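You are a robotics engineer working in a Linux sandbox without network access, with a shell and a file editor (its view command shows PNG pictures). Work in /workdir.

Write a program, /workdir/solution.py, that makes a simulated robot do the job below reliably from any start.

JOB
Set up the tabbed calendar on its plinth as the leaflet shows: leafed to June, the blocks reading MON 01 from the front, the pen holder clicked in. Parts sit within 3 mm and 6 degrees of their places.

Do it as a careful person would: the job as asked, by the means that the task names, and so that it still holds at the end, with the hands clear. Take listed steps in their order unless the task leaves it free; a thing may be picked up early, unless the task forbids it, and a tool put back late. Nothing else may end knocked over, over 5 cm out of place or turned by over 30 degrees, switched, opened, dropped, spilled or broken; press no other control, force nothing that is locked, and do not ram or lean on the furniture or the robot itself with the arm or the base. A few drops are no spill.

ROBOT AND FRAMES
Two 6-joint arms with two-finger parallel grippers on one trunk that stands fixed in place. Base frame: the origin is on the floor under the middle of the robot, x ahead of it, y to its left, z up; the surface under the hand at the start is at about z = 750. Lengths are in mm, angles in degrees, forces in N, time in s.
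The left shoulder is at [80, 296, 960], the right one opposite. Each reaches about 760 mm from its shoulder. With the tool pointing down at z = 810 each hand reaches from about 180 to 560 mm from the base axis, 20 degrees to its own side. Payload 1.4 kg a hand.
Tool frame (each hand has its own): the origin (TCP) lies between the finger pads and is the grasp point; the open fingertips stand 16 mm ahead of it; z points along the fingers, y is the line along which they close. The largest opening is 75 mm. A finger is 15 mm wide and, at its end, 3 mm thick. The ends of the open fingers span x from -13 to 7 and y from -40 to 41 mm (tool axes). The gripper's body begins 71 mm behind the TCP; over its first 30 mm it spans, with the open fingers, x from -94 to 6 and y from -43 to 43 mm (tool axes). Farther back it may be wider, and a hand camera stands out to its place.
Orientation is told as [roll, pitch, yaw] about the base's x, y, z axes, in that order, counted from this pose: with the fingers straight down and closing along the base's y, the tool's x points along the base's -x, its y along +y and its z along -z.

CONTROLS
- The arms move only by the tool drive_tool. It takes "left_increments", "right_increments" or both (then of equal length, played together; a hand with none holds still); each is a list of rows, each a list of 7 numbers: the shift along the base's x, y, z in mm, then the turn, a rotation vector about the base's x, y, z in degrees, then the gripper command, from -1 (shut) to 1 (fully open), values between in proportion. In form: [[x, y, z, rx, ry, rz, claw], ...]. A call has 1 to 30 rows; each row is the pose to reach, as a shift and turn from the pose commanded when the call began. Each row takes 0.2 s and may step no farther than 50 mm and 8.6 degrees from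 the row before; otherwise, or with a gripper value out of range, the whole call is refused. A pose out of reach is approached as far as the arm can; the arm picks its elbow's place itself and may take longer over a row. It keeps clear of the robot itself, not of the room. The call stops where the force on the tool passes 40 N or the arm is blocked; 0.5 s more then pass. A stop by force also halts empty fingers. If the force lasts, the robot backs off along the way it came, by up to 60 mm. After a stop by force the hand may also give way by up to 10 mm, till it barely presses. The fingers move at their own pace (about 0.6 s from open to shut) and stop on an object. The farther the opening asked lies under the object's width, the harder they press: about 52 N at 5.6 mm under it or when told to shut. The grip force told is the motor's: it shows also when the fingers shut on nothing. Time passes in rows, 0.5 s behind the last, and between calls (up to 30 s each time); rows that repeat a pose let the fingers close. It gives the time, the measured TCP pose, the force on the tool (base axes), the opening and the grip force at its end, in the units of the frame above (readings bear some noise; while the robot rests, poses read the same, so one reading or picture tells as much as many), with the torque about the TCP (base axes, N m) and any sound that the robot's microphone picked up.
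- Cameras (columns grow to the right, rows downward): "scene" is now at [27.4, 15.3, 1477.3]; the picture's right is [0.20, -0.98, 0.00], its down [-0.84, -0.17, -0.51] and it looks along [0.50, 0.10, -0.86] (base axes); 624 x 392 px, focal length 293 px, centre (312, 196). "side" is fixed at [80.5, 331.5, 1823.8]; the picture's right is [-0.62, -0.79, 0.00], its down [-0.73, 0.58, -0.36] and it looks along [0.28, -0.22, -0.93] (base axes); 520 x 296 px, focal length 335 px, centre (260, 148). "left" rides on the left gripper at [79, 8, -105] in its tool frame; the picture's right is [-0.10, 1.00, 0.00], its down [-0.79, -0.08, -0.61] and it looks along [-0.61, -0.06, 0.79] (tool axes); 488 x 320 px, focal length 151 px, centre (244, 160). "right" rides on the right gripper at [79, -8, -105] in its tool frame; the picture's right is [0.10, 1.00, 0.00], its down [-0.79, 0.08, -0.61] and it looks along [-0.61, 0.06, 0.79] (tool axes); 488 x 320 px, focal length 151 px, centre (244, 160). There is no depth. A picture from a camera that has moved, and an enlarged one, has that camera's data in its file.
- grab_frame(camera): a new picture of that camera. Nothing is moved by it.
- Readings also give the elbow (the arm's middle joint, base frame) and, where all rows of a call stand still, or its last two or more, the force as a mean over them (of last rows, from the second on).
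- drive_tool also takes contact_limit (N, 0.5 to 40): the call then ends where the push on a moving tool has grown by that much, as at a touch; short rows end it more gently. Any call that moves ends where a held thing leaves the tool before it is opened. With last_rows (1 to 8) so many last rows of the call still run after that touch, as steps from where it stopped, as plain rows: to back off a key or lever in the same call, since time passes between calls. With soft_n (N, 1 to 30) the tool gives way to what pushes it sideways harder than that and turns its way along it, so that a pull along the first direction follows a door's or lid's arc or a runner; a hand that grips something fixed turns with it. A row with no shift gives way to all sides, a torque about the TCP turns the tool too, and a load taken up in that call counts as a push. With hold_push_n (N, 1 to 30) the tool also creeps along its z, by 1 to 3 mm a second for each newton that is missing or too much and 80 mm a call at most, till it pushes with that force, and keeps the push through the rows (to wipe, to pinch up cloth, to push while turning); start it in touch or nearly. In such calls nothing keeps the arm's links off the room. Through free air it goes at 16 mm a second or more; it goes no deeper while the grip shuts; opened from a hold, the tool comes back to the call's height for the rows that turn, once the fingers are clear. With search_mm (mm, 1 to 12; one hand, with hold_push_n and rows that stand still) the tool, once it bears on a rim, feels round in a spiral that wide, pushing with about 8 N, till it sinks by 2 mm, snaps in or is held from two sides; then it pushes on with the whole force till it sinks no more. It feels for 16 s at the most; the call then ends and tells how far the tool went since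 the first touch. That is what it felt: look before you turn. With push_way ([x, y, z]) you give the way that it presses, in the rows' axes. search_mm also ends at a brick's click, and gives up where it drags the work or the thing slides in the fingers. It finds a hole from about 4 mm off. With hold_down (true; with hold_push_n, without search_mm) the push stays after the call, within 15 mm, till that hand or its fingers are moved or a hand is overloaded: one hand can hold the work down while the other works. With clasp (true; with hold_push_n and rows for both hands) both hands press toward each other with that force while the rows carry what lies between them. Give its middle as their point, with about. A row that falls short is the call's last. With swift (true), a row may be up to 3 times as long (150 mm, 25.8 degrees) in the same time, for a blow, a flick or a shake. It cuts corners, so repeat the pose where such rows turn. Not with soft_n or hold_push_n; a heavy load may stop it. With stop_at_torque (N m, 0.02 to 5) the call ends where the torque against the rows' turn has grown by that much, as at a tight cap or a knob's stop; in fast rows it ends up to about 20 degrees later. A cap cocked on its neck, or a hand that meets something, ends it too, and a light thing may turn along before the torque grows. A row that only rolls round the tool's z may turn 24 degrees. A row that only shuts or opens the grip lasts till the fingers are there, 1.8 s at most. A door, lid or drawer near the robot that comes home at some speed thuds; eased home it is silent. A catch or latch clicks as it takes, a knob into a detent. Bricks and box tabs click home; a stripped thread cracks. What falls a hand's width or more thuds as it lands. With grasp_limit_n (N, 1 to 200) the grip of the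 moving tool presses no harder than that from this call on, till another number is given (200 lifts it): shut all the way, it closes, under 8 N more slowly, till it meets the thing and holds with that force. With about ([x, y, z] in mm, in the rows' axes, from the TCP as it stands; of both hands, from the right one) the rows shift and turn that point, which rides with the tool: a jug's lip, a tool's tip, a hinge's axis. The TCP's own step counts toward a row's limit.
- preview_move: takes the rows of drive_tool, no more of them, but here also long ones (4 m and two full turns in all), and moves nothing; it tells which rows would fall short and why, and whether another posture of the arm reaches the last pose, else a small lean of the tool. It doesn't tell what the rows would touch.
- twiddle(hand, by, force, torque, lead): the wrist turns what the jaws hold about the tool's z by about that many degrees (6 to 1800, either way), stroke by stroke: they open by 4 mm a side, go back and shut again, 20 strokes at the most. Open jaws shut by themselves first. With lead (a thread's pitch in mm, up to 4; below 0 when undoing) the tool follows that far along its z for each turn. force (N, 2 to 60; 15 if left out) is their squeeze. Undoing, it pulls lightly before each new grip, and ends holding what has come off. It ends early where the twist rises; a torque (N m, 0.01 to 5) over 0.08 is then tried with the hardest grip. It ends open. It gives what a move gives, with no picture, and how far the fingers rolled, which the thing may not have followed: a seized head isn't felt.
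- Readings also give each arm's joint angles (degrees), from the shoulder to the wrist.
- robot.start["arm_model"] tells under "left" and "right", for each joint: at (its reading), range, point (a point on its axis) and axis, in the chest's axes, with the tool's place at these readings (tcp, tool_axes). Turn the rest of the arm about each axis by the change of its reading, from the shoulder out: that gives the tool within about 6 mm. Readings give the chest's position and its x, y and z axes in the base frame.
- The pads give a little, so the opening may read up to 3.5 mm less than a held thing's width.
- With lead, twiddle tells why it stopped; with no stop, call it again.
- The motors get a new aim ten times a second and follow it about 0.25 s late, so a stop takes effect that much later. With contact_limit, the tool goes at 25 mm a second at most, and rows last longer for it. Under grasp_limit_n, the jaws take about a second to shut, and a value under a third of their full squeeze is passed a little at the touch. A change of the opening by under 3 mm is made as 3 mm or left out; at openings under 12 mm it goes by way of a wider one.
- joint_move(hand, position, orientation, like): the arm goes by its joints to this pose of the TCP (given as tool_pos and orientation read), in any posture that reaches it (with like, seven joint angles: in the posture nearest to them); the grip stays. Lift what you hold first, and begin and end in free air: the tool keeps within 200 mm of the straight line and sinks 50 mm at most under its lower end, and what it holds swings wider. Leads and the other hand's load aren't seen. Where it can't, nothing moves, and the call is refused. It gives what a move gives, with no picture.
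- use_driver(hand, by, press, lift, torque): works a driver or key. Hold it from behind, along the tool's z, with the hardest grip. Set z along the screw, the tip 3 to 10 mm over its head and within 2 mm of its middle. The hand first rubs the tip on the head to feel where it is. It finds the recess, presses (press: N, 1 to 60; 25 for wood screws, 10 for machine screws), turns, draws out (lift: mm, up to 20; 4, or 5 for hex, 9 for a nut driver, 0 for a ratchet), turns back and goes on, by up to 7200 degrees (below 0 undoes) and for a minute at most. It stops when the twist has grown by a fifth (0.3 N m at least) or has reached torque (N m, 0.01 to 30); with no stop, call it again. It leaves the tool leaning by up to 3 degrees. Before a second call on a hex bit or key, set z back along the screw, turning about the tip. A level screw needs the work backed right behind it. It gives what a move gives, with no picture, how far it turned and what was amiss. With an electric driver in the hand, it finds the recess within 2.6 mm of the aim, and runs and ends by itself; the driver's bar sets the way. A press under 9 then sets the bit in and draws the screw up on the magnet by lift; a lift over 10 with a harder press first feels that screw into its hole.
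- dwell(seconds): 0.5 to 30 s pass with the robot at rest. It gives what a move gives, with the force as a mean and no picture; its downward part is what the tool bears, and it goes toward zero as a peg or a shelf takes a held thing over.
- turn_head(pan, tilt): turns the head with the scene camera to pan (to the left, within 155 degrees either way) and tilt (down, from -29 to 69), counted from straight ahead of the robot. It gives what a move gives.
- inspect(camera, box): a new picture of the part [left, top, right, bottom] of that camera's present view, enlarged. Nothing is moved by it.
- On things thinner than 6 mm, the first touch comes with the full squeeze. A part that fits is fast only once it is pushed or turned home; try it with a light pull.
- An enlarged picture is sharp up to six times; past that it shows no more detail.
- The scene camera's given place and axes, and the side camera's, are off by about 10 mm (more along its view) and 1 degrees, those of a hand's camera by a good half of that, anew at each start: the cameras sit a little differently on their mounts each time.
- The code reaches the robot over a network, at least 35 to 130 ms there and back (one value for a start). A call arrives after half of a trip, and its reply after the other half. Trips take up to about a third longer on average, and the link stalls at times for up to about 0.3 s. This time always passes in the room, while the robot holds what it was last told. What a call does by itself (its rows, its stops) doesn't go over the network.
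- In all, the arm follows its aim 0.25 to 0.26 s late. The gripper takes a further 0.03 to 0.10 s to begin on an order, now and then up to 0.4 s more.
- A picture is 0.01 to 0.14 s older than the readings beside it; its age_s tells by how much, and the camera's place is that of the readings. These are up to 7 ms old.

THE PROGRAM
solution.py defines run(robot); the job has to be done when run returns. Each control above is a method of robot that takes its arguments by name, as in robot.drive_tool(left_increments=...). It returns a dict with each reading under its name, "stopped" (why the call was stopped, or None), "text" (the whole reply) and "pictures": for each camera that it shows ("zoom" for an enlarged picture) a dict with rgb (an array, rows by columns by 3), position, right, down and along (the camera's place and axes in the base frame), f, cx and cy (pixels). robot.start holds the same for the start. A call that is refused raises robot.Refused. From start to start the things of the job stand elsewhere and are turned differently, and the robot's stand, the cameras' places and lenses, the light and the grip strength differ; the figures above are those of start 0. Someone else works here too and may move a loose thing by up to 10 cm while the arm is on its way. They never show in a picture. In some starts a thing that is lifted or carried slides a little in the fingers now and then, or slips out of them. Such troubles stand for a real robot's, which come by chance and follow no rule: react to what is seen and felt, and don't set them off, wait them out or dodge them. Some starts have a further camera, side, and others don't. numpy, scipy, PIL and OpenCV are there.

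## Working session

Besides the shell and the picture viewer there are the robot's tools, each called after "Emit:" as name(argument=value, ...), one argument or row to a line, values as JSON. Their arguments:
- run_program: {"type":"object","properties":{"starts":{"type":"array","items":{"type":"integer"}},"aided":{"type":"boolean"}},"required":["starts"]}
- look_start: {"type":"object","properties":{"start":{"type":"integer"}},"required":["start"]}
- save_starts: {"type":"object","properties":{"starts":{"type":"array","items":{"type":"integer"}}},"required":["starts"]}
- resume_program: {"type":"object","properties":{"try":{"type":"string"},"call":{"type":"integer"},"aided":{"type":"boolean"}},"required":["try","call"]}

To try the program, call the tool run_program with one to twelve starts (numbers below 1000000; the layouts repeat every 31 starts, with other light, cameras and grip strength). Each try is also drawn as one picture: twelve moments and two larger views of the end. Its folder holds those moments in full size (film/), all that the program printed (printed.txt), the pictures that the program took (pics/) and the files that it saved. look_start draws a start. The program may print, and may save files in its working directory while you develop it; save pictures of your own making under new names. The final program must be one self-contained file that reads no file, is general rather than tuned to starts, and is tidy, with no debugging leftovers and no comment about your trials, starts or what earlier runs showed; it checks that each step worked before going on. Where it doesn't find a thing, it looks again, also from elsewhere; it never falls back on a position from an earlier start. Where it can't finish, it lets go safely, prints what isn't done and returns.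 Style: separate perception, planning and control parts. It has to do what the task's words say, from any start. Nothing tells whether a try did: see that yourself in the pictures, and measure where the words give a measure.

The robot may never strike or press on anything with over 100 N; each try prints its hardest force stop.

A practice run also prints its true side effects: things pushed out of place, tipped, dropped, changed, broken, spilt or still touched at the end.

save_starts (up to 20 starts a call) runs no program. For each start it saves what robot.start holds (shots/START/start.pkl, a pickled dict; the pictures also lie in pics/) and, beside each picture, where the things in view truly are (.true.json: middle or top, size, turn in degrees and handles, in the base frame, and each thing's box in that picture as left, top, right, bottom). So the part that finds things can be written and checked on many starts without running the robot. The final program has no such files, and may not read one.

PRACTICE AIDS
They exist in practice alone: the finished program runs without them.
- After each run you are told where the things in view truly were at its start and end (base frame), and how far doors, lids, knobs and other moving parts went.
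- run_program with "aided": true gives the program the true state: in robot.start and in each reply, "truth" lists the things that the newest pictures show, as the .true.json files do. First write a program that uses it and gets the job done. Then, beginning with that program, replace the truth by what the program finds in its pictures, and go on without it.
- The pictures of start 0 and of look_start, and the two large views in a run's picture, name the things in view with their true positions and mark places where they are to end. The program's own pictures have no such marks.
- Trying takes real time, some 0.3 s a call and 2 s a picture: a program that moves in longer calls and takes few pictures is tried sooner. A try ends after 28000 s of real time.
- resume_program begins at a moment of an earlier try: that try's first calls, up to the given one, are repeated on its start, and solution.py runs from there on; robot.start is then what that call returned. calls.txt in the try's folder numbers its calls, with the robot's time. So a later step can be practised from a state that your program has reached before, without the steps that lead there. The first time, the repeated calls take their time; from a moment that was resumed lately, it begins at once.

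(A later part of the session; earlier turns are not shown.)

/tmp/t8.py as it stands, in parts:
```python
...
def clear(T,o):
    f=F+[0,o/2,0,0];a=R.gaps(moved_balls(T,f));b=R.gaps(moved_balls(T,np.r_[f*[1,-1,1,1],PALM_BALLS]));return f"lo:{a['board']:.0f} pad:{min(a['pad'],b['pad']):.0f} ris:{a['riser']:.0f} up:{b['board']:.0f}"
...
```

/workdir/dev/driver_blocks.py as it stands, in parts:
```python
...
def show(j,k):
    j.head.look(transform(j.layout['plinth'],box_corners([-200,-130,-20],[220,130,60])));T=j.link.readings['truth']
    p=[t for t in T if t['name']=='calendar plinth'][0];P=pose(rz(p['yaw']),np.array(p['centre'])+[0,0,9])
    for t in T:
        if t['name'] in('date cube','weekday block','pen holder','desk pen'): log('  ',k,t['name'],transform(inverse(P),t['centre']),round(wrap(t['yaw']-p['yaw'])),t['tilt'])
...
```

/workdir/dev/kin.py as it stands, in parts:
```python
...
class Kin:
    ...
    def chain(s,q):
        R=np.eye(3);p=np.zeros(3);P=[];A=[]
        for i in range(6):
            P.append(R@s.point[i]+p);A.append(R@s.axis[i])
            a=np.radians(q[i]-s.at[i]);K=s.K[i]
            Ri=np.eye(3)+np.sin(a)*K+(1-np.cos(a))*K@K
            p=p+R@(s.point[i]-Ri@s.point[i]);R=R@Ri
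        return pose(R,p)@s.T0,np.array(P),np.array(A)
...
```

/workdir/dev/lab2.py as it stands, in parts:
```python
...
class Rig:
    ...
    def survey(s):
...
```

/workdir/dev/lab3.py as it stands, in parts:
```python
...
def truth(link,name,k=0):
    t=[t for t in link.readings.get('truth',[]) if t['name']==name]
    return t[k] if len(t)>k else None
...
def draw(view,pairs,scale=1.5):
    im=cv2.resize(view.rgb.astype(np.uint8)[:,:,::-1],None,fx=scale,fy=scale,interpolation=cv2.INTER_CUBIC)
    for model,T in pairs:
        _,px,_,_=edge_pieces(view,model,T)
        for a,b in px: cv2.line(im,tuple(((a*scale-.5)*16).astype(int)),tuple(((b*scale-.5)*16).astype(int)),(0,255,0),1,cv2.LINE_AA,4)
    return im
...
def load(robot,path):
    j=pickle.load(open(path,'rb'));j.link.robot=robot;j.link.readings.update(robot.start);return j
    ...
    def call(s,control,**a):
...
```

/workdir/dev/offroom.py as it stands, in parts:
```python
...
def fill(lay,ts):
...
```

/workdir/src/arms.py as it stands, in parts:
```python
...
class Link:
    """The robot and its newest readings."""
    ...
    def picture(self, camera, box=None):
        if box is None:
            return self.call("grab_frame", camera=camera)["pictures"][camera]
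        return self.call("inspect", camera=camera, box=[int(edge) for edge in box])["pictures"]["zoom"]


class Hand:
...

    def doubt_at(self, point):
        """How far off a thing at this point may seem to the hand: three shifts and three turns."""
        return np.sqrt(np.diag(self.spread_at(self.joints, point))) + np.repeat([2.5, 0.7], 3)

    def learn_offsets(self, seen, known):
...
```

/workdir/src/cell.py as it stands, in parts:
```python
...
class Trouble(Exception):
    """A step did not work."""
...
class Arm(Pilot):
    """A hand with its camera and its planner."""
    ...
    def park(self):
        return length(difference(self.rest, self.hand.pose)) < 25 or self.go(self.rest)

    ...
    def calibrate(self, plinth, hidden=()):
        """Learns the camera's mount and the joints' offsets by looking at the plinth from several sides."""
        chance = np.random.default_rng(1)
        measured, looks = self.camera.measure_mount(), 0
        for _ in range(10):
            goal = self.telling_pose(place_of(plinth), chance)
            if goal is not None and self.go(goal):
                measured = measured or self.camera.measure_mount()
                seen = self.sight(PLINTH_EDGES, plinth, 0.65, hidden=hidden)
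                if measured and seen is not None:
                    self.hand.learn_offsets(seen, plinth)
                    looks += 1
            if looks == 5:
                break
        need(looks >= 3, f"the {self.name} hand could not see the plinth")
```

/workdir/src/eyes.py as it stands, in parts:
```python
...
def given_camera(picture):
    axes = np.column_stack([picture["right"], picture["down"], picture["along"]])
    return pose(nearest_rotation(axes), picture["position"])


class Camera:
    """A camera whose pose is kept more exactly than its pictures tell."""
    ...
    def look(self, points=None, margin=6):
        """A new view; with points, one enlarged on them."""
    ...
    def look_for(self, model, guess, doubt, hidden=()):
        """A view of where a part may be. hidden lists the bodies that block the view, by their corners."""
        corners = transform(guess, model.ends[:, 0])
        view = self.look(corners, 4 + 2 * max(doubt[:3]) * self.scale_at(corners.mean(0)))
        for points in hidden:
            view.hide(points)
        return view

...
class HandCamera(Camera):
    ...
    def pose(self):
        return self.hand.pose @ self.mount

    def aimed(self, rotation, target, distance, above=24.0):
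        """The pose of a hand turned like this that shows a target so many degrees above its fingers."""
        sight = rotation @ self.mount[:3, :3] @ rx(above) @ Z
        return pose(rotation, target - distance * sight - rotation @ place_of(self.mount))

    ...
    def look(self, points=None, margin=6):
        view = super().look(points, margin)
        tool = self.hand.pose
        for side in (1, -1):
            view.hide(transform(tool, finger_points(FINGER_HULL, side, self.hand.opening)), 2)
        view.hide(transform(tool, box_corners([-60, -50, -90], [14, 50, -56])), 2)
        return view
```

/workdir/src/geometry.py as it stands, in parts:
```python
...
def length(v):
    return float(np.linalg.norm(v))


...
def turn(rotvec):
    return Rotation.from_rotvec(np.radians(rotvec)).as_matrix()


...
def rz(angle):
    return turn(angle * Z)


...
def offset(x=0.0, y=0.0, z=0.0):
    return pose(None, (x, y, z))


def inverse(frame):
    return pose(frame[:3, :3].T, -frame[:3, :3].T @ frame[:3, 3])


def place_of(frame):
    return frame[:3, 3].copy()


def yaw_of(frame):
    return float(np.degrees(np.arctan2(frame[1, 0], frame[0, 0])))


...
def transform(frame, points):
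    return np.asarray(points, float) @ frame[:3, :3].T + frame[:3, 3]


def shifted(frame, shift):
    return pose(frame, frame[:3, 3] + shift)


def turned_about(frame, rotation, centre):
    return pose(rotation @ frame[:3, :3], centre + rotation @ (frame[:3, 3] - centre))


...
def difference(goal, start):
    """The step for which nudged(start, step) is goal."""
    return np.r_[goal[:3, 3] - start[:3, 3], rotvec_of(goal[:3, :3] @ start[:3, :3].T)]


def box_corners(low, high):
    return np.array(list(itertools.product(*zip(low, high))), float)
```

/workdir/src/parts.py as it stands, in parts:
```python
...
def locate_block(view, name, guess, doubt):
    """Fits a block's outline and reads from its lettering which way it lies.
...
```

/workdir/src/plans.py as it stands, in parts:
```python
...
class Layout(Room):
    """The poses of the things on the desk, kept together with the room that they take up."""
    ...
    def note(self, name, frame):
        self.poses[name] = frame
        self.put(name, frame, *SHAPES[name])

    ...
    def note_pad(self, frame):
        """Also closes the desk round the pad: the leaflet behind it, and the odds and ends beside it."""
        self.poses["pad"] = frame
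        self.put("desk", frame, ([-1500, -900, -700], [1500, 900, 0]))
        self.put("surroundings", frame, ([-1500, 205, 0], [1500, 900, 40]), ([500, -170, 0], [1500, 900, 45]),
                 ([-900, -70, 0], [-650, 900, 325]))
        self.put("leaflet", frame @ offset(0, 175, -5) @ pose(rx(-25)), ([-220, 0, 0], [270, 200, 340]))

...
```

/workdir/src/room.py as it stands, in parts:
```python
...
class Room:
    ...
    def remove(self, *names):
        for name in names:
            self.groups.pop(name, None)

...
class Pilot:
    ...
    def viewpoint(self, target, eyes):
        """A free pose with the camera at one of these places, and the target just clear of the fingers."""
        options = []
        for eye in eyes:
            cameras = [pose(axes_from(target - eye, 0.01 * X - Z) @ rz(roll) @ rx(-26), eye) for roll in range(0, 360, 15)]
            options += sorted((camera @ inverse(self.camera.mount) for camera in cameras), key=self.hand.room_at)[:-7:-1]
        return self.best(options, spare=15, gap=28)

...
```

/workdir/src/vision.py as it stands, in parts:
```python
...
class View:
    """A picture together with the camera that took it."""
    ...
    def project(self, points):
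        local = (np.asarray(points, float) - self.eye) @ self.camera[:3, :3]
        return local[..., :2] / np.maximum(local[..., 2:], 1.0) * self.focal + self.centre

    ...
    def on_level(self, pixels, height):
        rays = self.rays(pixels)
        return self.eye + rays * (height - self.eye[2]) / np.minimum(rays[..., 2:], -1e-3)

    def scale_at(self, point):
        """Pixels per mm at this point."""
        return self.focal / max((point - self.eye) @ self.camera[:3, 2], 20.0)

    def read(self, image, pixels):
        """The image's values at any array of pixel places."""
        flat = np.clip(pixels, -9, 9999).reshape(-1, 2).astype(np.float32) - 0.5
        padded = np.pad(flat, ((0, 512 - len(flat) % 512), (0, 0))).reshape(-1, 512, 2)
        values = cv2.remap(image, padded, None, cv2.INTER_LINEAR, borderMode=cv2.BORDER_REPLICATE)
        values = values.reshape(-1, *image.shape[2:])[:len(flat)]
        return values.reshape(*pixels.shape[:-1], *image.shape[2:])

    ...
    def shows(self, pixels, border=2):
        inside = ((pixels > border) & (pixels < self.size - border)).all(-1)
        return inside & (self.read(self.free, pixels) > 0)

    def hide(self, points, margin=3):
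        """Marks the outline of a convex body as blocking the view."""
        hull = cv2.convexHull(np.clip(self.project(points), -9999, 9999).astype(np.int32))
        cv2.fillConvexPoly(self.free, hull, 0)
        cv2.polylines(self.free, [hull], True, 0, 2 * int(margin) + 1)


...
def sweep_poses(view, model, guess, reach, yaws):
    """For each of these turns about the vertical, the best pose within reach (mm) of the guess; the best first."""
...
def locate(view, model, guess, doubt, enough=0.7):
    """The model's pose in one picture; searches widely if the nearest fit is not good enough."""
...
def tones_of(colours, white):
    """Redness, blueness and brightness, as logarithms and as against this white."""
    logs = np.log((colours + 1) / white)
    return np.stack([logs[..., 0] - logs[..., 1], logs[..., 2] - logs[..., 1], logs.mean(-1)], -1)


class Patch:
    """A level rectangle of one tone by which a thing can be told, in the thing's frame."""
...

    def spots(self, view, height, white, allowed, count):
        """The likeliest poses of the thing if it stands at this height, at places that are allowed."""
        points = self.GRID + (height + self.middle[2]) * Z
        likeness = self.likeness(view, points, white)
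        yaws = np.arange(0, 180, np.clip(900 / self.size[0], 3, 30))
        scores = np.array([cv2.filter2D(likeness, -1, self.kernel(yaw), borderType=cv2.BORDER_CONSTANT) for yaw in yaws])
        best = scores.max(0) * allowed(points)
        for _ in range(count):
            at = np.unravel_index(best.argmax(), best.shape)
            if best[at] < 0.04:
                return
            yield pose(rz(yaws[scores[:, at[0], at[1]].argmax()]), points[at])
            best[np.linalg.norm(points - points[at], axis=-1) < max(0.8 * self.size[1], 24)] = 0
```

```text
truly, at the start (base frame, mm): calendar plinth middle [459.0, -53.0, 764.0], turned -91.0 degrees; date cube middle [457.0, -253.0, 770.0], turned -93.0 degrees; tabbed calendar middle [430.0, 285.0, 794.0], turned -91.0 degrees; weekday block middle [374.0, -340.0, 770.0], turned -171.0 degrees; date cube middle [287.0, -205.0, 770.0], turned -82.0 degrees; desk pen middle [527.0, -347.0, 827.0], turned -91.0 degrees; pen holder middle [528.0, -289.0, 807.0], turned -91.0 degrees; desk pad middle [431.0, -15.0, 752.0], turned -91.0 degrees; back board middle [419.0, 285.0, 792.0], turned to -0.0 degrees (shut 0.0, open 28.0); tabbed january leaf middle [439.0, 283.0, 798.0], turned to -0.0 degrees (shut 0.0, open 329.0); tabbed march leaf middle [439.0, 283.0, 798.0], turned to -0.0 degrees (shut 0.0, open 329.0); tabbed may leaf middle [440.0, 283.0, 797.0], turned to -0.0 degrees (shut 0.0, open 329.0); tabbed july leaf middle [440.0, 283.0, 797.0], turned to -0.0 degrees (shut 0.0, open 329.0); tabbed september leaf middle [440.0, 283.0, 796.0], turned to -0.0 degrees (shut 0.0, open 329.0); tabbed november leaf middle [441.0, 283.0, 796.0], turned to -0.0 degrees (shut 0.0, open 329.0); tabbed february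 leaf middle [439.0, 286.0, 798.0], turned to -0.0 degrees (shut 0.0, open 329.0)
truly, at the end (base frame, mm): calendar plinth middle [459.0, -53.0, 764.0], turned -91.0 degrees; date cube middle [457.0, -253.0, 770.0], turned -93.0 degrees; tabbed calendar middle [430.0, 285.0, 794.0], turned -91.0 degrees; weekday block middle [374.0, -340.0, 770.0], turned -171.0 degrees; date cube middle [287.0, -205.0, 770.0], turned -82.0 degrees; desk pen middle [527.0, -347.0, 827.0], turned -91.0 degrees; pen holder middle [528.0, -289.0, 807.0], turned -91.0 degrees; back board middle [419.0, 285.0, 792.0], turned to -0.0 degrees (shut 0.0, open 28.0); tabbed february leaf middle [439.0, 286.0, 798.0], turned to -0.0 degrees (shut 0.0, open 329.0); tabbed april leaf middle [440.0, 286.0, 798.0], turned to -0.0 degrees (shut 0.0, open 329.0); tabbed june leaf middle [440.0, 286.0, 797.0], turned to -0.0 degrees (shut 0.0, open 329.0); tabbed august leaf middle [440.0, 286.0, 797.0], turned to -0.0 degrees (shut 0.0, open 329.0); tabbed october leaf middle [441.0, 286.0, 796.0], turned to -0.0 degrees (shut 0.0, open 329.0); tabbed january leaf middle [439.0, 283.0, 798.0], turned to -0.0 degrees (shut 0.0, open 329.0); tabbed december leaf middle [441.0, 286.0, 796.0], turned to -0.0 degrees (shut 0.0, open 329.0); tabbed march leaf middle [439.0, 283.0, 798.0], turned to -0.0 degrees (shut 0.0, open 329.0)
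truly, parts that move: back board turns from 0 (shut) to 28 (open) degrees: -0 at the start, -0 to -0 on the way, -0 at the end; tabbed january leaf turns from 0 (shut) to 329 (open) degrees: -0 at the start, -0 to -0 on the way, -0 at the end; tabbed march leaf turns from 0 (shut) to 329 (open) degrees: -0 at the start, -0 to -0 on the way, -0 at the end; tabbed may leaf turns from 0 (shut) to 329 (open) degrees: -0 at the start, -0 to -0 on the way, -0 at the end; tabbed july leaf turns from 0 (shut) to 329 (open) degrees: -0 at the start, -0 to -0 on the way, -0 at the end; tabbed september leaf turns from 0 (shut) to 329 (open) degrees: -0 at the start, -0 to -0 on the way, -0 at the end; tabbed november leaf turns from 0 (shut) to 329 (open) degrees: -0 at the start, -0 to -0 on the way, -0 at the end; tabbed february leaf turns from 0 (shut) to 329 (open) degrees: -0 at the start, -0 to -0 on the way, -0 at the end

start 49: the program ran to its end; ended at 6 s after 10 calls; force stops 0; side effects: none; picture: runs/038_start49/film.png
truly, at the start (base frame, mm): calendar plinth middle [466.0, -38.0, 764.0], turned -90.0 degrees; date cube middle [306.0, 8.0, 770.0], turned -103.0 degrees; tabbed calendar middle [433.0, 300.0, 794.0], turned -90.0 degrees; weekday block middle [368.0, -310.0, 770.0], turned -82.0 degrees; date cube middle [439.0, -388.0, 770.0], turned 40.0 degrees; desk pen middle [537.0, -330.0, 827.0], turned -90.0 degrees; pen holder middle [538.0, -272.0, 807.0], turned -90.0 degrees; desk pad middle [438.0, 0.0, 752.0], turned -90.0 degrees; back board middle [422.0, 300.0, 792.0], turned to -0.0 degrees (shut 0.0, open 28.0); tabbed january leaf middle [442.0, 298.0, 798.0], turned to -0.0 degrees (shut 0.0, open 329.0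); tabbed march leaf middle [443.0, 298.0, 798.0], turned to -0.0 degrees (shut 0.0, open 329.0); tabbed may leaf middle [443.0, 298.0, 797.0], turned to -0.0 degrees (shut 0.0, open 329.0); tabbed july leaf middle [443.0, 298.0, 797.0], turned to -0.0 degrees (shut 0.0, open 329.0); tabbed september leaf middle [444.0, 298.0, 796.0], turned to -0.0 degrees (shut 0.0, open 329.0); tabbed november leaf middle [444.0, 298.0, 796.0], turned to -0.0 degrees (shut 0.0, open 329.0); tabbed february leaf middle [442.0, 302.0, 798.0], turned to -0.0 degrees (shut 0.0, open 329.0)
truly, at the end (base frame, mm): calendar plinth middle [466.0, -38.0, 764.0], turned -90.0 degrees; date cube middle [306.0, 8.0, 770.0], turned -103.0 degrees; tabbed calendar middle [433.0, 300.0, 794.0], turned -90.0 degrees; weekday block middle [368.0, -310.0, 770.0], turned -82.0 degrees; date cube middle [439.0, -388.0, 770.0], turned 40.0 degrees; desk pen middle [537.0, -330.0, 827.0], turned -90.0 degrees; pen holder middle [538.0, -272.0, 807.0], turned -90.0 degrees; back board middle [422.0, 300.0, 792.0], turned to -0.0 degrees (shut 0.0, open 28.0); tabbed february leaf middle [442.0, 302.0, 798.0], turned to -0.0 degrees (shut 0.0, open 329.0); tabbed april leaf middle [443.0, 302.0, 798.0], turned to -0.0 degrees (shut 0.0, open 329.0); tabbed june leaf middle [443.0, 302.0, 797.0], turned to -0.0 degrees (shut 0.0, open 329.0); tabbed august leaf middle [443.0, 302.0, 797.0], turned to -0.0 degrees (shut 0.0, open 329.0); tabbed october leaf middle [444.0, 302.0, 796.0], turned to -0.0 degrees (shut 0.0, open 329.0); tabbed january leaf middle [442.0, 298.0, 798.0], turned to -0.0 degrees (shut 0.0, open 329.0); tabbed december leaf middle [444.0, 302.0, 796.0], turned to -0.0 degrees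 (shut 0.0, open 329.0); tabbed march leaf middle [443.0, 298.0, 798.0], turned to -0.0 degrees (shut 0.0, open 329.0)
truly, parts that move: back board turns from 0 (shut) to 28 (open) degrees: -0 at the start, -0 to -0 on the way, -0 at the end; tabbed january leaf turns from 0 (shut) to 329 (open) degrees: -0 at the start, -0 to -0 on the way, -0 at the end; tabbed march leaf turns from 0 (shut) to 329 (open) degrees: -0 at the start, -0 to -0 on the way, -0 at the end; tabbed may leaf turns from 0 (shut) to 329 (open) degrees: -0 at the start, -0 to -0 on the way, -0 at the end; tabbed july leaf turns from 0 (shut) to 329 (open) degrees: -0 at the start, -0 to -0 on the way, -0 at the end; tabbed september leaf turns from 0 (shut) to 329 (open) degrees: -0 at the start, -0 to -0 on the way, -0 at the end; tabbed november leaf turns from 0 (shut) to 329 (open) degrees: -0 at the start, -0 to -0 on the way, -0 at the end; tabbed february leaf turns from 0 (shut) to 329 (open) degrees: -0 at the start, -0 to -0 on the way, -0 at the end

start 50: the program ran to its end; ended at 7 s after 16 calls; force stops 0; side effects: none; picture: runs/038_start50/film.png
truly, at the start (base frame, mm): calendar plinth middle [516.0, -88.0, 764.0], turned -90.0 degrees; date cube middle [324.0, -149.0, 769.0], turned 18.0 degrees; tabbed calendar middle [483.0, 250.0, 794.0], turned -90.0 degrees; weekday block middle [446.0, -369.0, 770.0], turned 1.0 degrees; date cube middle [484.0, -498.0, 768.0], turned 23.0 degrees; desk pen middle [587.0, -380.0, 827.0], turned -90.0 degrees; pen holder middle [588.0, -322.0, 807.0], turned -90.0 degrees; desk pad middle [488.0, -50.0, 752.0], turned -90.0 degrees; back board middle [472.0, 250.0, 792.0], turned to -0.0 degrees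 (shut 0.0, open 28.0); tabbed january leaf middle [492.0, 248.0, 798.0], turned to -0.0 degrees (shut 0.0, open 329.0); tabbed march leaf middle [493.0, 248.0, 798.0], turned to -0.0 degrees (shut 0.0, open 329.0); tabbed may leaf middle [493.0, 248.0, 797.0], turned to -0.0 degrees (shut 0.0, open 329.0); tabbed july leaf middle [493.0, 248.0, 797.0], turned to -0.0 degrees (shut 0.0, open 329.0); tabbed september leaf middle [494.0, 248.0, 796.0], turned to -0.0 degrees (shut 0.0, open 329.0); tabbed february leaf middle [492.0, 252.0, 798.0], turned to -0.0 degrees (shut 0.0, open 329.0); tabbed november leaf middle [494.0, 248.0, 796.0], turned to -0.0 degrees (shut 0.0, open 329.0)
truly, at the end (base frame, mm): calendar plinth middle [516.0, -88.0, 764.0], turned -90.0 degrees; date cube middle [324.0, -149.0, 769.0], turned 18.0 degrees; tabbed calendar middle [483.0, 250.0, 794.0], turned -90.0 degrees; weekday block middle [446.0, -369.0, 770.0], turned 1.0 degrees; date cube middle [484.0, -498.0, 768.0], turned 23.0 degrees; desk pen middle [587.0, -380.0, 827.0], turned -90.0 degrees; pen holder middle [588.0, -322.0, 807.0], turned -90.0 degrees; back board middle [472.0, 250.0, 792.0], turned to -0.0 degrees (shut 0.0, open 28.0); tabbed february leaf middle [492.0, 252.0, 798.0], turned to -0.0 degrees (shut 0.0, open 329.0); tabbed april leaf middle [493.0, 252.0, 798.0], turned to -0.0 degrees (shut 0.0, open 329.0); tabbed june leaf middle [493.0, 252.0, 797.0], turned to -0.0 degrees (shut 0.0, open 329.0); tabbed august leaf middle [493.0, 252.0, 797.0], turned to -0.0 degrees (shut 0.0, open 329.0); tabbed october leaf middle [494.0, 252.0, 796.0], turned to -0.0 degrees (shut 0.0, open 329.0); tabbed january leaf middle [492.0, 248.0, 798.0],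 turned to -0.0 degrees (shut 0.0, open 329.0); tabbed december leaf middle [494.0, 252.0, 796.0], turned to -0.0 degrees (shut 0.0, open 329.0); tabbed march leaf middle [493.0, 248.0, 798.0], turned to -0.0 degrees (shut 0.0, open 329.0)
truly, parts that move: back board turns from 0 (shut) to 28 (open) degrees: -0 at the start, -0 to -0 on the way, -0 at the end; tabbed january leaf turns from 0 (shut) to 329 (open) degrees: -0 at the start, -0 to -0 on the way, -0 at the end; tabbed march leaf turns from 0 (shut) to 329 (open) degrees: -0 at the start, -0 to -0 on the way, -0 at the end; tabbed may leaf turns from 0 (shut) to 329 (open) degrees: -0 at the start, -0 to -0 on the way, -0 at the end; tabbed july leaf turns from 0 (shut) to 329 (open) degrees: -0 at the start, -0 to -0 on the way, -0 at the end; tabbed september leaf turns from 0 (shut) to 329 (open) degrees: -0 at the start, -0 to -0 on the way, -0 at the end; tabbed february leaf turns from 0 (shut) to 329 (open) degrees: -0 at the start, -0 to -0 on the way, -0 at the end; tabbed november leaf turns from 0 (shut) to 329 (open) degrees: -0 at the start, -0 to -0 on the way, -0 at the end
```

```bash
cd /workdir && cat > src/survey.py <<'E'
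from cell import *
# ======================================================================
# Perception: finding the things on the desk
# ======================================================================
HEAD_TURNS = ((4, 56), (22, 52), (-14, 52))
LYING_HEIGHT = 795.0
LEVEL = (0.3, 0.1, 0.1)


def desk_white(view):
    """The colour of the bare desk, which is the lightest large thing in view."""
    points = Patch.GRID[::2, ::2] + PAD_TOP * Z
    colours = view.colours(points)[view.shows(view.project(points))]
    low, high = np.percentile(colours.sum(1), (80, 96))
    return np.median(colours[(colours.sum(1) >= low) & (colours.sum(1) <= high)], 0)


class Survey:
    """Keeps the layout up to date from what the cameras show."""

    def __init__(self, link, layout, arms):
        self.link, self.layout, self.arms = link, layout, arms
        self.head = Camera(link, "scene")

    def level_head(self, seen, height):
        """Corrects the head's pose from a thing that lies level at this height. Gives that thing's pose."""
        eye = place_of(self.head.pose)
        tilt = turned_about(np.eye(4), turn(np.degrees(np.cross(seen[:3, 2], Z))), eye)
        sight = place_of(tilt @ seen) - eye
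        correction = shifted(tilt, sight * ((height - eye[2]) / sight[2] - 1))
        self.head.pose = correction @ self.head.pose
        return correction @ seen

    def find_pad(self):
        """Turns the head to the desk pad, and levels the head's pose on it."""
        for pan, tilt in HEAD_TURNS:
            view = self.head.turn(pan, tilt)
            for spot in PATCHES["pad"].spots(view, PAD_TOP, desk_white(view), 2):
                guess = spot if spot[0, 1] > 0 else spot @ pose(rz(180))
                guess = sweep_poses(view, PAD_EDGES, guess, 35, range(-6, 7, 2))[0]
                fit = locate(view, PAD_EDGES, guess, (15, 15, 15, 1.2, 1.2, 1.5), 0.45)
                if fit.support > 0.4:
                    return self.layout.note_pad(self.level_head(fit.frame, PAD_TOP))
        raise Trouble("the desk pad is nowhere to be seen")
E
python3 - <<'E'
import re
p='/workdir/src/eyes.py';s=open(p).read()
s=s.replace('''    def scale_at(self, point):
        return View(self.lens, self.pose).scale_at(point)
''','''    def turn(self, pan, tilt):
        """Turns the head. Gives the new view."""
        self.link.call("turn_head", pan=pan, tilt=tilt)
        self.lens = self.link.picture(self.name)
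        self.pose = given_camera(self.lens)
        return View(self.lens, self.pose)

    def scale_at(self, point):
        return View(self.lens, self.pose).scale_at(point)
''')
open(p,'w').write(s)
p='/workdir/src/vision.py';s=open(p).read()
s=s.replace('''    def spots(self, view, height, white, allowed, count):
        """The likeliest poses of the thing if it stands at this height, at places that are allowed."""''','''    def spots(self, view, height, white, count, allowed=lambda points: True):
        """The likeliest poses of the patch, to half a turn, if its thing stands at this height where it is allowed."""''')
open(p,'w').write(s)
E
cat > dev/offsurvey.py <<'E'
import sys; sys.path.insert(0,'/workdir/src')
import pickle,glob,time
from offroom import fill,put
from survey import *
np.set_printoptions(precision=1,suppress=True,linewidth=200)
STARTS=[31,33,34,36,39,42,43,45,46,48,49,50]
class MosaicRobot:
    def __init__(s,n):
        s.d=d=pickle.load(open(f'/workdir/runs/038_start{n}/mosaic.pkl','rb'));s.start={**d['start'],**d['readings']};s.pics=0
        w=d['whole'];s.big=cv2.resize(np.asarray(w['rgb'])[...,:3],None,fx=5,fy=5,interpolation=cv2.INTER_CUBIC)
        for box,t in d['tiles']:
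            k=t['f']/w['f'];M=np.array([[5/k,0,0],[0,5/k,0]],float);M[:,2]=5*np.array([w['cx'],w['cy']])-5/k*np.array([t['cx'],t['cy']])+.5*5/k-.5
            im=cv2.warpAffine(np.asarray(t['rgb'])[...,:3],M,s.big.shape[1::-1],flags=cv2.INTER_LINEAR,borderMode=cv2.BORDER_REPLICATE);x0,y0,x1,y1=5*np.array(box);s.big[y0:y1,x0:x1]=im[y0:y1,x0:x1]
        s.truth=Layout();fill(s.truth,d['truth'])
    def turn_head(s,**k): return {}
    def grab_frame(s,camera): s.pics+=1;return {'pictures':{camera:s.d['whole']}}
    def inspect(s,camera,box):
        s.pics+=1;w=s.d['whole'];b=np.array(box,float).reshape(2,2);k=min(np.array([624,392])/(b[1]-b[0]));lo=b.mean(0)-np.array([312,196])/k
        src=cv2.GaussianBlur(s.big,(0,0),.4*5/k) if k<4 else s.big
        M=np.array([[k/5,0,0],[0,k/5,0]],float);M[:,2]=-lo*k+.5*k/5-.5
        return {'pictures':{'zoom':dict(w,rgb=cv2.warpAffine(src,M,(624,392)),f=w['f']*k,cx=(w['cx']-lo[0])*k,cy=(w['cy']-lo[1])*k)}}
def survey_of(n):
    r=MosaicRobot(n);link=Link(r);lay=Layout();arms=[Arm(link,k,lay) for k in('left','right')];arms[0].other,arms[1].other=arms[::-1]
    return r,Survey(link,lay,arms)
E
cat > /tmp/s1.py <<'E'
from offsurvey import *
import survey,lab3
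_l=survey.locate;ims=[]
def l(v,m,g,*a):
    f=_l(v,m,g,*a);print('  ',round(f.support,2),f.count,difference(f.frame,g),'sp',f.spread.round(2),end='');ims.append(lab3.draw(v,[(m,f.frame)],1));return f
survey.locate=l
for n in STARTS:
    r,S=survey_of(n);t=time.time();print(n,end='')
    try: S.find_pad();print(' ->',difference(S.layout['pad'],r.truth['pad']),f'{time.time()-t:.1f}')
    except Trouble as e: print(e)
cv2.imwrite('/tmp/a.png',np.vstack([np.hstack([i[60:300] for i in ims[k:k+3]]) for k in range(0,12,3)]))
E
./py /tmp/s1.py
```

```text
31   0.67 86 [ 2.4  4.4  1.5 -1.2 -0.8 -0.1] sp [0.5 0.8 0.7 0.2 0.1 0.1] -> [19.1 12.6  0.  -0.  -0.  -0.1] 1.0
33   0.69 88 [39.1 11.2 13.4 -0.2 -1.1 -5.2] sp [0.3 0.9 0.5 0.2 0.1 0.1] -> [ 0.5 11.   0.  -0.  -0.   0.8] 1.4
34   0.68 87 [-5.2  0.   9.9  0.5 -0.1  0.1] sp [0.4 0.9 0.6 0.2 0.1 0.1] -> [-2.  16.5  0.   0.  -0.   0.1] 1.0
36   0.68 87 [-2.8  4.1  7.2 -0.8 -0.1  0.6] sp [0.3 0.8 0.6 0.2 0.1 0.1] -> [ -0.2 -18.3   0.   -0.   -0.   -1.4] 0.9
39   0.67 86 [-0.   1.7  2.5 -0.1  0.2 -0.6] sp [0.3 0.9 0.6 0.2 0.1 0.1] -> [-4.6 -7.7  0.  -0.   0.  -0.6] 1.0
42   0.68 87 [  7.9  -4.6 -12.8   0.2   1.1  -0.1] sp [0.4 1.1 0.8 0.2 0.2 0.1] -> [-1.2 -6.   0.   0.   0.  -0.1] 1.0
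43   0.69 87 [ 0.4 -0.4 -3.4  0.  -0.8  0.5] sp [0.3 1.1 0.7 0.2 0.2 0.1] -> [-12.7   0.3   0.    0.   -0.   -0.5] 0.9
45   0.69 88 [ 5.1  2.9 -6.1 -0.1 -0.2 -0. ] sp [0.5 0.9 0.8 0.2 0.2 0.1] -> [-1.4  4.3  0.  -0.  -0.  -0. ] 1.0
46   0.65 83 [-0.7 -2.3  4.6  0.4 -1.   0.3] sp [0.6 1.4 1.2 0.2 0.2 0.1] -> [  0.  -25.    0.    0.   -0.    0.3] 0.9
48   0.7 88 [-2.2 -0.2  4.3  0.4  0.2 -0.1] sp [0.4 1.  0.7 0.2 0.2 0.1] -> [ 8.1 -6.8  0.   0.   0.   0.9] 0.9
49   0.67 86 [20.9 10.4 15.6  0.1 -0.7 -3.5] sp [0.4 1.1 0.7 0.2 0.2 0.1] -> [-0.9  3.9  0.   0.  -0.  -0.5] 1.1
50   0.68 86 [ 2.8  1.4 -0.4 -0.4  0.1  0.5] sp [0.4 0.9 0.6 0.2 0.1 0.1] -> [ 5.  -1.4  0.  -0.   0.   0.5] 0.9
```

View /tmp/a.png

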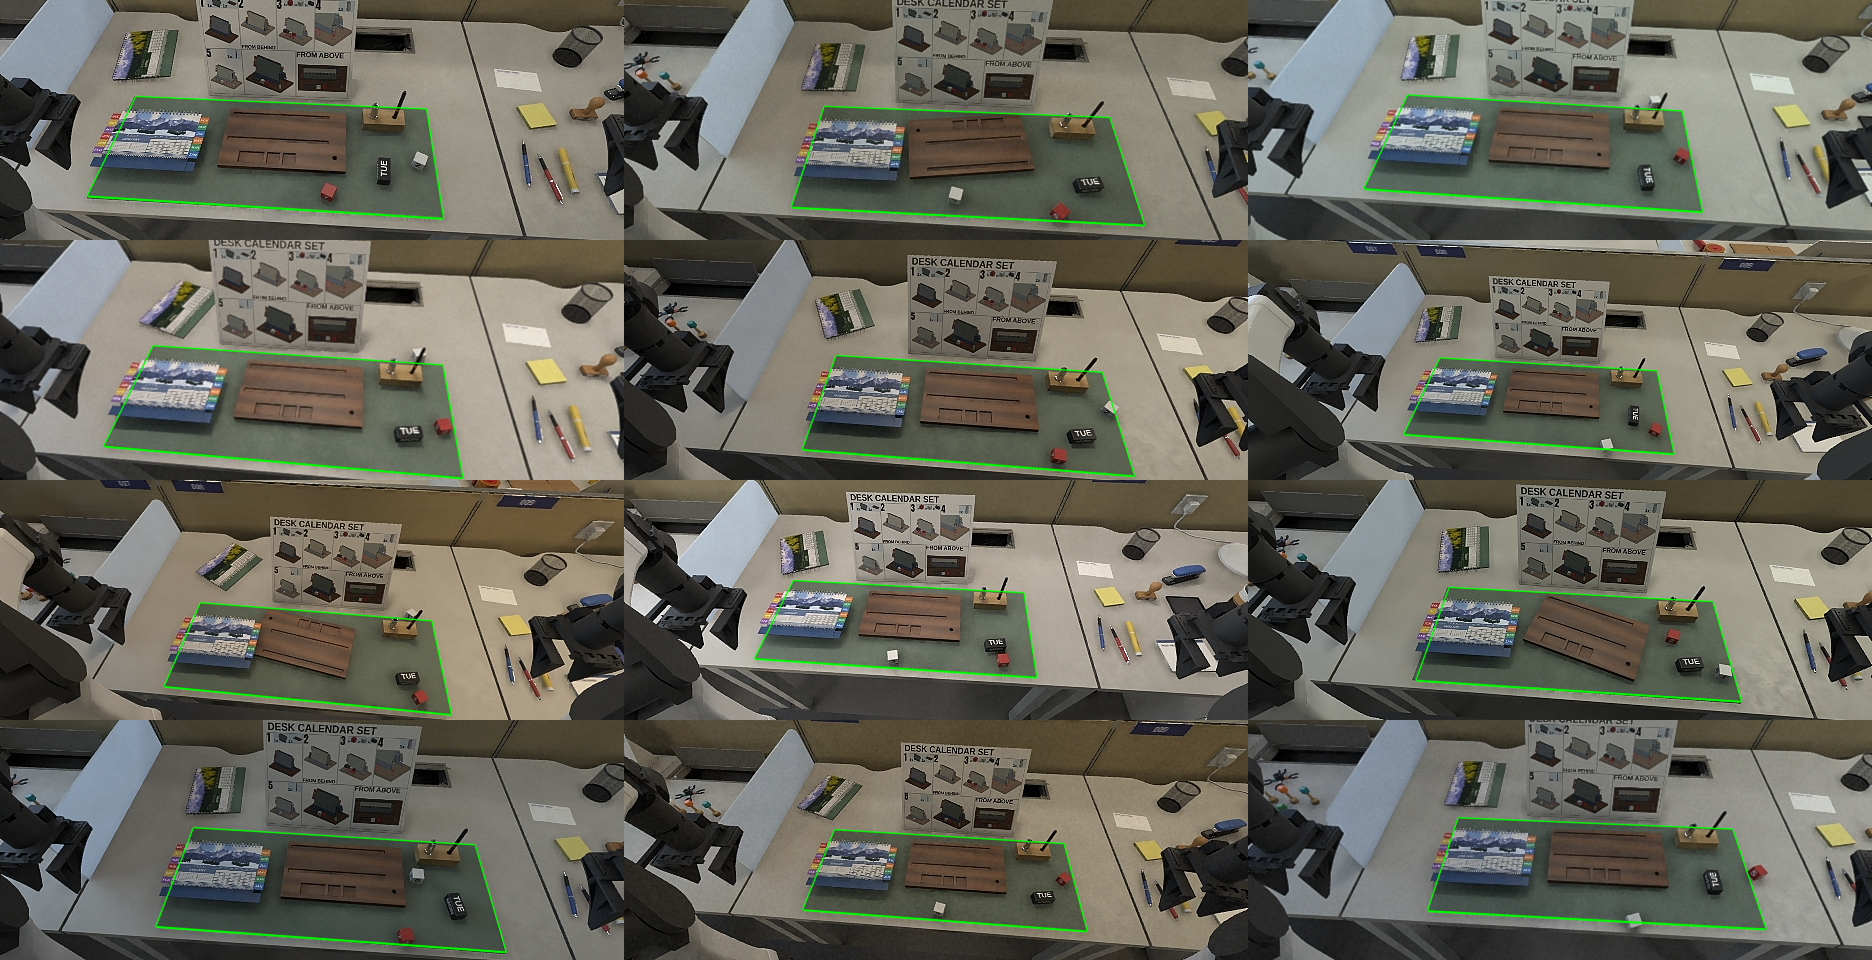

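```bash
cd /workdir && cat > src/survey.py <<'E'
from cell import *
# ======================================================================
# Perception: finding the things on the desk
# ======================================================================
HEAD_TURNS = ((4, 56), (22, 52), (-14, 52))
DESK_REGION = box_corners([-490, -215, 0], [520, 235, 0])
LOOKOUTS = [[330, 130, 260], [250, -60, 260], [0, -90, 300], [-280, -40, 280]]
STANDING_HEIGHTS = {"plinth": PLINTH_TOP, "calendar": 795.0, "rack": PAD_TOP, **dict.fromkeys(BLOCK_SIZES, PAD_TOP + 15)}


def desk_white(view):
    """The colour of the bare desk, which is the lightest large thing in view."""
    points = Patch.GRID[::2, ::2] + PAD_TOP * Z
    colours = view.colours(points)[view.shows(view.project(points))]
    low, high = np.percentile(colours.sum(1), (80, 96))
    return np.median(colours[(colours.sum(1) >= low) & (colours.sum(1) <= high)], 0)


def pad_white(view, pad):
    """The same colour, reckoned from that of the pad; None if too little of the pad shows."""
    points = transform(pad, [[x, y, 0] for x in range(-410, 420, 20) for y in range(-140, 150, 20)])
    colours = view.colours(points)[view.shows(view.project(points))]
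    if len(colours) < 20:
        return None
    logs = np.log(colours + 1)
    commonest = logs[(cdist(logs, logs) < 0.15).sum(1).argmax()]
    red, blue, brightness = PATCHES["pad"].tone
    return np.exp(commonest - np.array([red, 0, blue]) + (red + blue) / 3 - brightness)


class Survey:
    """Keeps the layout up to date from what the cameras show."""

    def __init__(self, link, layout, arms):
        self.layout, self.arms = layout, arms
        self.head = Camera(link, "scene")

    def level_head(self, seen, height):
        """Corrects the head's pose from a thing that lies level at this height. Gives that thing's pose."""
        eye = place_of(self.head.pose)
        tilt = turned_about(np.eye(4), turn(np.degrees(np.cross(seen[:3, 2], Z))), eye)
        sight = place_of(tilt @ seen) - eye
        correction = shifted(tilt, sight * ((height - eye[2]) / sight[2] - 1))
        self.head.pose = correction @ self.head.pose
        return correction @ seen

    def find_pad(self):
        """Turns the head to the desk pad, and levels the head's pose on it."""
        for pan, tilt in HEAD_TURNS:
            view = self.head.turn(pan, tilt)
            for spot in PATCHES["pad"].spots(view, PAD_TOP, desk_white(view), 2):
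                spot = spot if spot[0, 1] > 0 else spot @ pose(rz(180))
                for guess in sweep_poses(view, PAD_EDGES, spot, 50, range(-12, 13, 3))[:3]:
                    fit = locate(view, PAD_EDGES, guess, (15, 15, 15, 1.2, 1.2, 1.5), 0.55)
                    if fit.support > 0.5:
                        return self.layout.note_pad(self.level_head(fit.frame, PAD_TOP))
        raise Trouble("the desk pad is nowhere to be seen")

    def cameras(self):
        """The head; then the hands, as they hover over one part of the desk after another."""
        yield self.head
        for eye in transform(self.layout["pad"], LOOKOUTS):
            for arm in sorted(self.arms, key=lambda each: -each.side * eye[1]):
                target = np.r_[eye[:2] + 30 * self.layout["pad"][:2, 1], PAD_TOP]
                if arm.calibrated and arm.go(arm.viewpoint(target, [eye - back * X for back in (0, 40, 80)])):
                    yield arm.camera
                    arm.park()
                    break

    def blockers(self, name, camera, point=None):
        """The corners of the things that may hide this point, or any point of the desk, from a camera."""
        eye = place_of(camera.pose)
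        others = [each for each in ("calendar", "riser", "rack", *SEATS) if each != name and (name, each) != ("calendar", "riser")]
        if name in RACK_PLACES:
            others.remove("rack")
        return [corners for corners in self.layout.corners(*others)
                if point is None or length(corners.mean(0) - eye) < length(point - eye) + 25 * (name == "plinth")]

    def spots(self, camera, name):
        """Poses near which a thing may be, going by its colour."""
        pad, patch = self.layout["pad"], PATCHES[name]
        view = camera.look(transform(pad, DESK_REGION), 0)
        for corners in self.blockers(name, camera) + self.layout.corners("leaflet"):
            view.hide(corners, 0)
        white = pad_white(view, pad)

        def on_desk(points):
            local = transform(inverse(pad), points)[..., :2]
            return ((local > DESK_REGION[0, :2] + 25) & (local < DESK_REGION[-1, :2] - 25)).all(-1)

        for spot in () if white is None else patch.spots(view, STANDING_HEIGHTS[name], white, 4, on_desk):
            yield self.on_plinth(view, spot @ offset(*-patch.middle)) if name in BLOCK_SIZES else spot

    def on_plinth(self, view, frame):
        """A block's pose, raised along the line of sight if that puts it on the plinth."""
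        raised = view.on_level(view.project(place_of(frame)), PLINTH_TOP + 13)
        inside = np.abs(transform(inverse(self.layout["plinth"]), raised)[:2]) < PLINTH_HIGH[:2] - 5
        return pose(frame, raised) if inside.all() else frame

    def view_of(self, camera, name, model, guess, doubt):
        return camera.look_for(model, guess, doubt, self.blockers(name, camera, place_of(guess)))

    def sight_large(self, camera, name, guess, rough):
        """The pose of the plinth, the lying calendar or the rack near a guess, or None."""
        model = {"plinth": PLINTH_EDGES, "calendar": CALENDAR_EDGES, "rack": RACK_EDGES}[name]
        doubt = camera.doubt_at(place_of(guess)) + [5, 5, 0, 0, 0, 3]
        guesses = [guess @ pose(rz(way)) @ offset(*-PATCHES[name].middle) for way in (0, 180)] if rough else [guess]
        guesses.sort(key=lambda each: -each[:3, 0] @ self.layout["pad"][:3, 0])
        for guess in guesses:
            view = self.view_of(camera, name, model, guess, doubt + 6 * rough)
            guess = sweep_poses(view, model, guess, 25, range(-12, 13, 3))[0] if rough else guess
            fit = locate(view, model, guess, doubt)
            if fit.support > 0.6 and fit.count > 20:
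                return fit.frame
        return None

    def sight_block(self, camera, name, guess, rough):
        """A block's pose near a guess, or None."""
        model = BLOCK_EDGES[name]
        doubt = camera.doubt_at(place_of(guess)) + [2, 2, 2, 3, 3, 4]
        view = self.view_of(camera, name, model, guess, doubt + 8 * rough)
        yaws = range(0, 180 if name == "weekday" else 90, 10)
        for guess in sweep_poses(view, model, guess, 16, yaws)[:2] if rough else [guess]:
            fit, reading = locate_block(view, name, guess, doubt)
            if fit.count > 16 and fit.support > (0.55 if reading > 0.2 else 0.8):
                return fit.frame
        return None

    def find(self, name, cameras=None):
        """Looks for a thing where it was, then all over the desk. Tells whether it was found."""
        sight = self.sight_block if name in BLOCK_SIZES else self.sight_large
        for camera in cameras or self.cameras():
            known = [(self.layout[name], False)] if name in self.layout.poses else []
            for guess, rough in itertools.chain(known, zip(self.spots(camera, name), itertools.repeat(True))):
                frame = sight(camera, name, guess, rough)
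                if frame is not None:
                    self.layout.note(name, frame)
                    return True
        return False
E
python3 - <<'E'
p='/workdir/src/eyes.py';s=open(p).read()
s=s.replace('''    def scale_at(self, point):
        return View(self.lens, self.pose).scale_at(point)
''','''    def scale_at(self, point):
        return View(self.lens, self.pose).scale_at(point)

    def doubt_at(self, point):
        """How far off a thing at this point may seem: three shifts and three turns."""
        return np.array([1, 1, 1, 0.4, 0.4, 0.4])
''')
s=s.replace('''    def aimed(self,''','''    def doubt_at(self, point):
        return self.hand.doubt_at(point)

    def aimed(self,''')
open(p,'w').write(s)
p='/workdir/src/cell.py';s=open(p).read()
s=s.replace('''1010])
''','''1010])
        self.calibrated = False
''').replace('''could not see the plinth")
''','''could not see the plinth")
        self.calibrated = True
''')
open(p,'w').write(s)
E
cat > /tmp/s2.py <<'E'
from offsurvey import *
import survey,lab3,parts
_l=survey.locate;L=[];ims=[]
def l(v,m,g,*a):
    f=_l(v,m,g,*a);L.append(f'{f.support:.2f}/{f.count}');ims.append(lab3.draw(v,[(m,f.frame)],1));return f
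survey.locate=l
_b=survey.locate_block
def b(v,n,g,d):
    f,r=_b(v,n,g,d);L.append(f'{f.support:.2f}/{f.count}r{r:.2f}');ims.append(lab3.draw(v,[(BLOCK_EDGES[n],f.frame)],1));return f,r
survey.locate_block=b
show=[]
for n in list(map(int,sys.argv[1:])) or STARTS:
    r,S=survey_of(n);t=time.time();S.find_pad();lay=S.layout;out=[]
    for k in('plinth','calendar','rack','weekday','red','white'):
        L.clear();ims.clear();ok=S.find(k)
        if k=='rack':
            for q in RACK_PLACES: lay.note(q,lay['rack']@RACK_PLACES[q])
        if ok:
            if k=='plinth': W=r.truth['plinth']@inverse(pose(rz(yaw_of(lay[k])),[*lay[k][:2,3],773]))
            d=difference(W@lay[k],r.truth[k])
        bad=not ok or length(d[:3])>5 or length(d[3:])>6
        out.append(f"{k[:3]} {' '.join(L)}"+(' NONE' if not ok else f' {d}' if bad or k=='plinth' else f' {length(d[:3]):.1f}'))
        if bad: show+=ims[:3]
    print(n,' | '.join(out),f'{time.time()-t:.0f}s {r.pics}p')
show=show[:12];show+=[np.zeros((392,624,3),np.uint8)]*(-len(show)%4)
if show: cv2.imwrite('/tmp/a.png',cv2.resize(np.vstack([np.hstack(show[k:k+4]) for k in range(0,len(show),4)]),None,fx=.7,fy=.7,interpolation=cv2.INTER_AREA))
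E
./py /tmp/s2.py
```

```text
31 pli 0.87/232 [ 0.   0.   0.4  0.5 -0.5 -0. ] | cal 0.65/84 [ 0.6  5.6  0.3 -0.1 -0.4 -0.3] | rac 0.81/46 1.8 | wee 0.06/4r-1.37 0.15/10r-1.35 0.97/70r1.63 2.6 | red 0.86/42r0.44 3.8 | whi 0.89/42r0.39 2.0 4s 14p
33 pli 0.32/85 0.84/225 [ 0.   0.   0.1 -0.1  0.2 -0. ] | cal 0.64/83 2.5 | rac 0.95/54 2.7 | wee 0.94/68r2.36 [ 3.4 -3.1 -3.6 -1.2  0.1  0.4] | red 1.00/27r0.39 3.0 | whi 0.77/36r0.38 1.9 5s 14p
34 pli 0.90/239 [ 0.   0.   0.6  0.  -0.  -0. ] | cal 0.68/88 2.7 | rac 0.88/50 3.3 | wee 0.11/7r-1.50 0.05/3r-1.50 0.14/10r-1.50 0.08/5r-1.34 0.08/5r-1.50 0.16/11r-1.50 0.11/7r-1.50 0.16/11r-1.50 NONE | red 1.00/38r0.38 3.0 | whi 0.93/28r0.35 [ 2.1  1.4  0.5 -0.8  9.2 -0.5] 7s 16p
36 pli 0.88/234 [0.  0.  0.6 0.  0.1 0. ] | cal 0.65/85 1.9 | rac 0.88/50 2.1 | wee 0.90/65r2.42 3.9 | red 0.90/44r0.71 4.3 | whi 0.37/12r0.00 0.34/10r0.00 0.48/22r-0.25 0.41/11r-0.25 0.37/18r-0.50 0.30/14r-0.40 0.34/16r-0.25 0.18/4r-0.25 NONE 6s 16p
39 pli 0.83/223 [ 0.   0.  -0.   0.   0.1  0. ] | cal 0.65/85 0.9 | rac 0.85/48 1.6 | wee 0.94/68r2.36 2.2 | red 0.86/42r0.74 4.5 | whi 0.81/38r0.38 1.8 4s 13p
42 pli 0.89/237 [ 0.   0.  -0.1  0.   0.2  0. ] | cal 0.66/86 0.4 | rac 0.90/51 1.3 | wee 0.14/10r-1.39 0.05/3r-1.50 0.16/11r-1.50 0.16/11r-1.50 0.17/12r-1.50 0.08/6r-1.50 0.22/15r-1.50 0.16/11r-1.50 NONE | red 0.98/47r0.47 2.3 | whi 0.94/46r0.57 0.9 7s 16p
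43 pli 0.32/84 0.81/214 [-0.  -0.   0.5  0.1  0.3  0. ] | cal 0.65/84 1.6 | rac 0.89/50 3.7 | wee 0.92/66r2.24 3.5 | red 0.91/43r0.37 2.8 | whi 0.47/11r-0.03 0.50/6r0.00 0.07/2r-0.25 0.06/2r-0.50 0.00/0r-0.50 0.00/0r-0.39 0.05/2r-0.50 0.11/5r-0.50 NONE 7s 17p
45 pli 0.88/236 [-0.   0.   0.1 -0.   0.1 -0. ] | cal 0.66/86 3.0 | rac 0.95/54 3.0 | wee 0.94/68r2.31 3.1 | red 0.98/48r0.67 4.5 | whi 0.94/44r0.34 1.6 4s 13p
46 pli 0.86/230 [ 0.   0.   0.4 -0.5 -0.5  0. ] | cal 0.65/84 2.1 | rac 0.79/45 4.8 | wee 0.17/12r-1.50 0.06/4r-1.50 0.83/60r2.27 4.9 | red 0.94/46r0.52 5.0 | whi 0.90/43r0.72 [-3.9 -3.9  4.5 -1.1  0.7 -1. ] 4s 14p
48 pli 0.87/228 [ 0.   0.   1.3 -0.6 -0.5  0. ] | cal 0.66/86 1.8 | rac 0.86/48 2.8 | wee 0.94/68r2.34 1.7 | red 0.92/45r0.64 1.2 | whi 0.88/43r0.55 1.7 3s 13p
49 pli 0.88/231 [ 0.   0.  -0.1 -0.1  0.1 -0. ] | cal 0.65/84 0.5 | rac 0.90/51 1.6 | wee 0.89/64r2.40 3.7 | red 0.87/41r0.39 1.0 | whi 0.84/39r0.38 0.9 3s 13p
50 pli 0.90/239 [ 0.   0.   0.3 -0.   0.  -0. ] | cal 0.63/82 0.6 | rac 0.92/52 2.0 | wee 0.21/15r-1.50 0.09/6r-1.50 0.28/20r-1.50 0.24/17r-1.47 0.20/14r-1.50 0.20/14r-1.50 0.09/6r-1.50 0.09/6r-1.35 NONE | red 0.77/37r0.55 [-0.7  0.6  1.2  9.4  3.2  0.6] | whi 0.85/40r0.17 [ -0.6  -0.5   1.6   0.1 -13.9  -0.9] 7s 16p
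```

```bash
cd /workdir && cat > /tmp/s3.py <<'E'
from offsurvey import *
import survey
rows=[]
for n in (34,42,50,31):
    r,S=survey_of(n);S.find_pad();lay=S.layout
    for k in('plinth','calendar','rack'): S.find(k)
    v=S.head.look(transform(lay['pad'],DESK_REGION),0);w=pad_white(v,lay['pad']);print(w,desk_white(v))
    W=lay['plinth']@inverse(r.truth['plinth']);T=W@r.truth['weekday']
    t=tones_of(v.colours(transform(T,[[x,y,15] for x in(-27,0,27) for y in(-11,0,11)]+[[0,0,0]])),w);print(t.T.round(2).tolist())
    im=v.rgb.astype(np.uint8)[:,:,::-1].copy()
    for i,s in enumerate(S.spots(S.head,'weekday')): cv2.putText(im,str(i),tuple(v.project(place_of(s)).astype(int)),0,.5,(0,255,255),1)
    rows.append(im[60:340])
cv2.imwrite('/tmp/a.png',np.vstack([np.hstack(rows[:2]),np.hstack(rows[2:])]))
E
sed -i 's/np.set_printoptions(precision=1/np.set_printoptions(precision=1/' /tmp/s3.py; ./py /tmp/s3.py 2>&1 | cut -c1-330 | sed 's/00000[0-9]*//g; s/9999[0-9]*//g'
```

```text
[174.2 177.2 161.4] [168.6 173.  162.1]
[[-0.06, -0.06, -0.05, -0.05, -0.03, -0.05, -0.06, -0.06, -0.05, -0.05], [0.09, 0.09, 0.1, 0.09, 0.07, 0.09, 0.1, 0.09, 0.09, 0.09], [-1.2, -1.35, -1.3, -1.2, -0.35, -0.88, -1.28, -1.38, -1.37, -0.91]]
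[165.3 156.  137.1] [161.4 156.3 141.1]
[[-0.07, -0.08, -0.09, -0.07, -0.05, -0.06, -0.06, -0.08, -0.08, -0.05], [0.08, 0.07, 0.08, 0.09, 0.08, 0.09, 0.09, 0.09, 0.09, 0.08], [-1.19, -1.27, -1.28, -1.23, -0.72, -1.19, -1.26, -1.34, -1.33, -0.7]]
[147.6 146.7 141.8] [147.7 147.4 141.6]
[[-0.04, -0.03, -0.04, -0.05, -0.03, -0.04, -0.05, -0.06, -0.06, -0.02], [0.03, 0.05, 0.05, 0.05, 0.05, 0.05, 0.05, 0.04, 0.04, 0.03], [-1.13, -1.16, -1.17, -1.21, -0.87, -1.12, -1.24, -1.25, -1.17, -0.26]]
[158.2 153.7 142.6] [155.7 150.7 137.6]
[[-0.03, -0.03, -0.03, -0.03, -0.02, -0.05, -0.05, -0.04, -0.04, -0.01], [0.07, 0.08, 0.07, 0.07, 0.05, 0.06, 0.04, 0.05, 0.05, 0.04], [-1.26, -1.26, -1.22, -1.26, -0.81, -1.1, -1.21, -1.22, -1.18, -0.34]]
```

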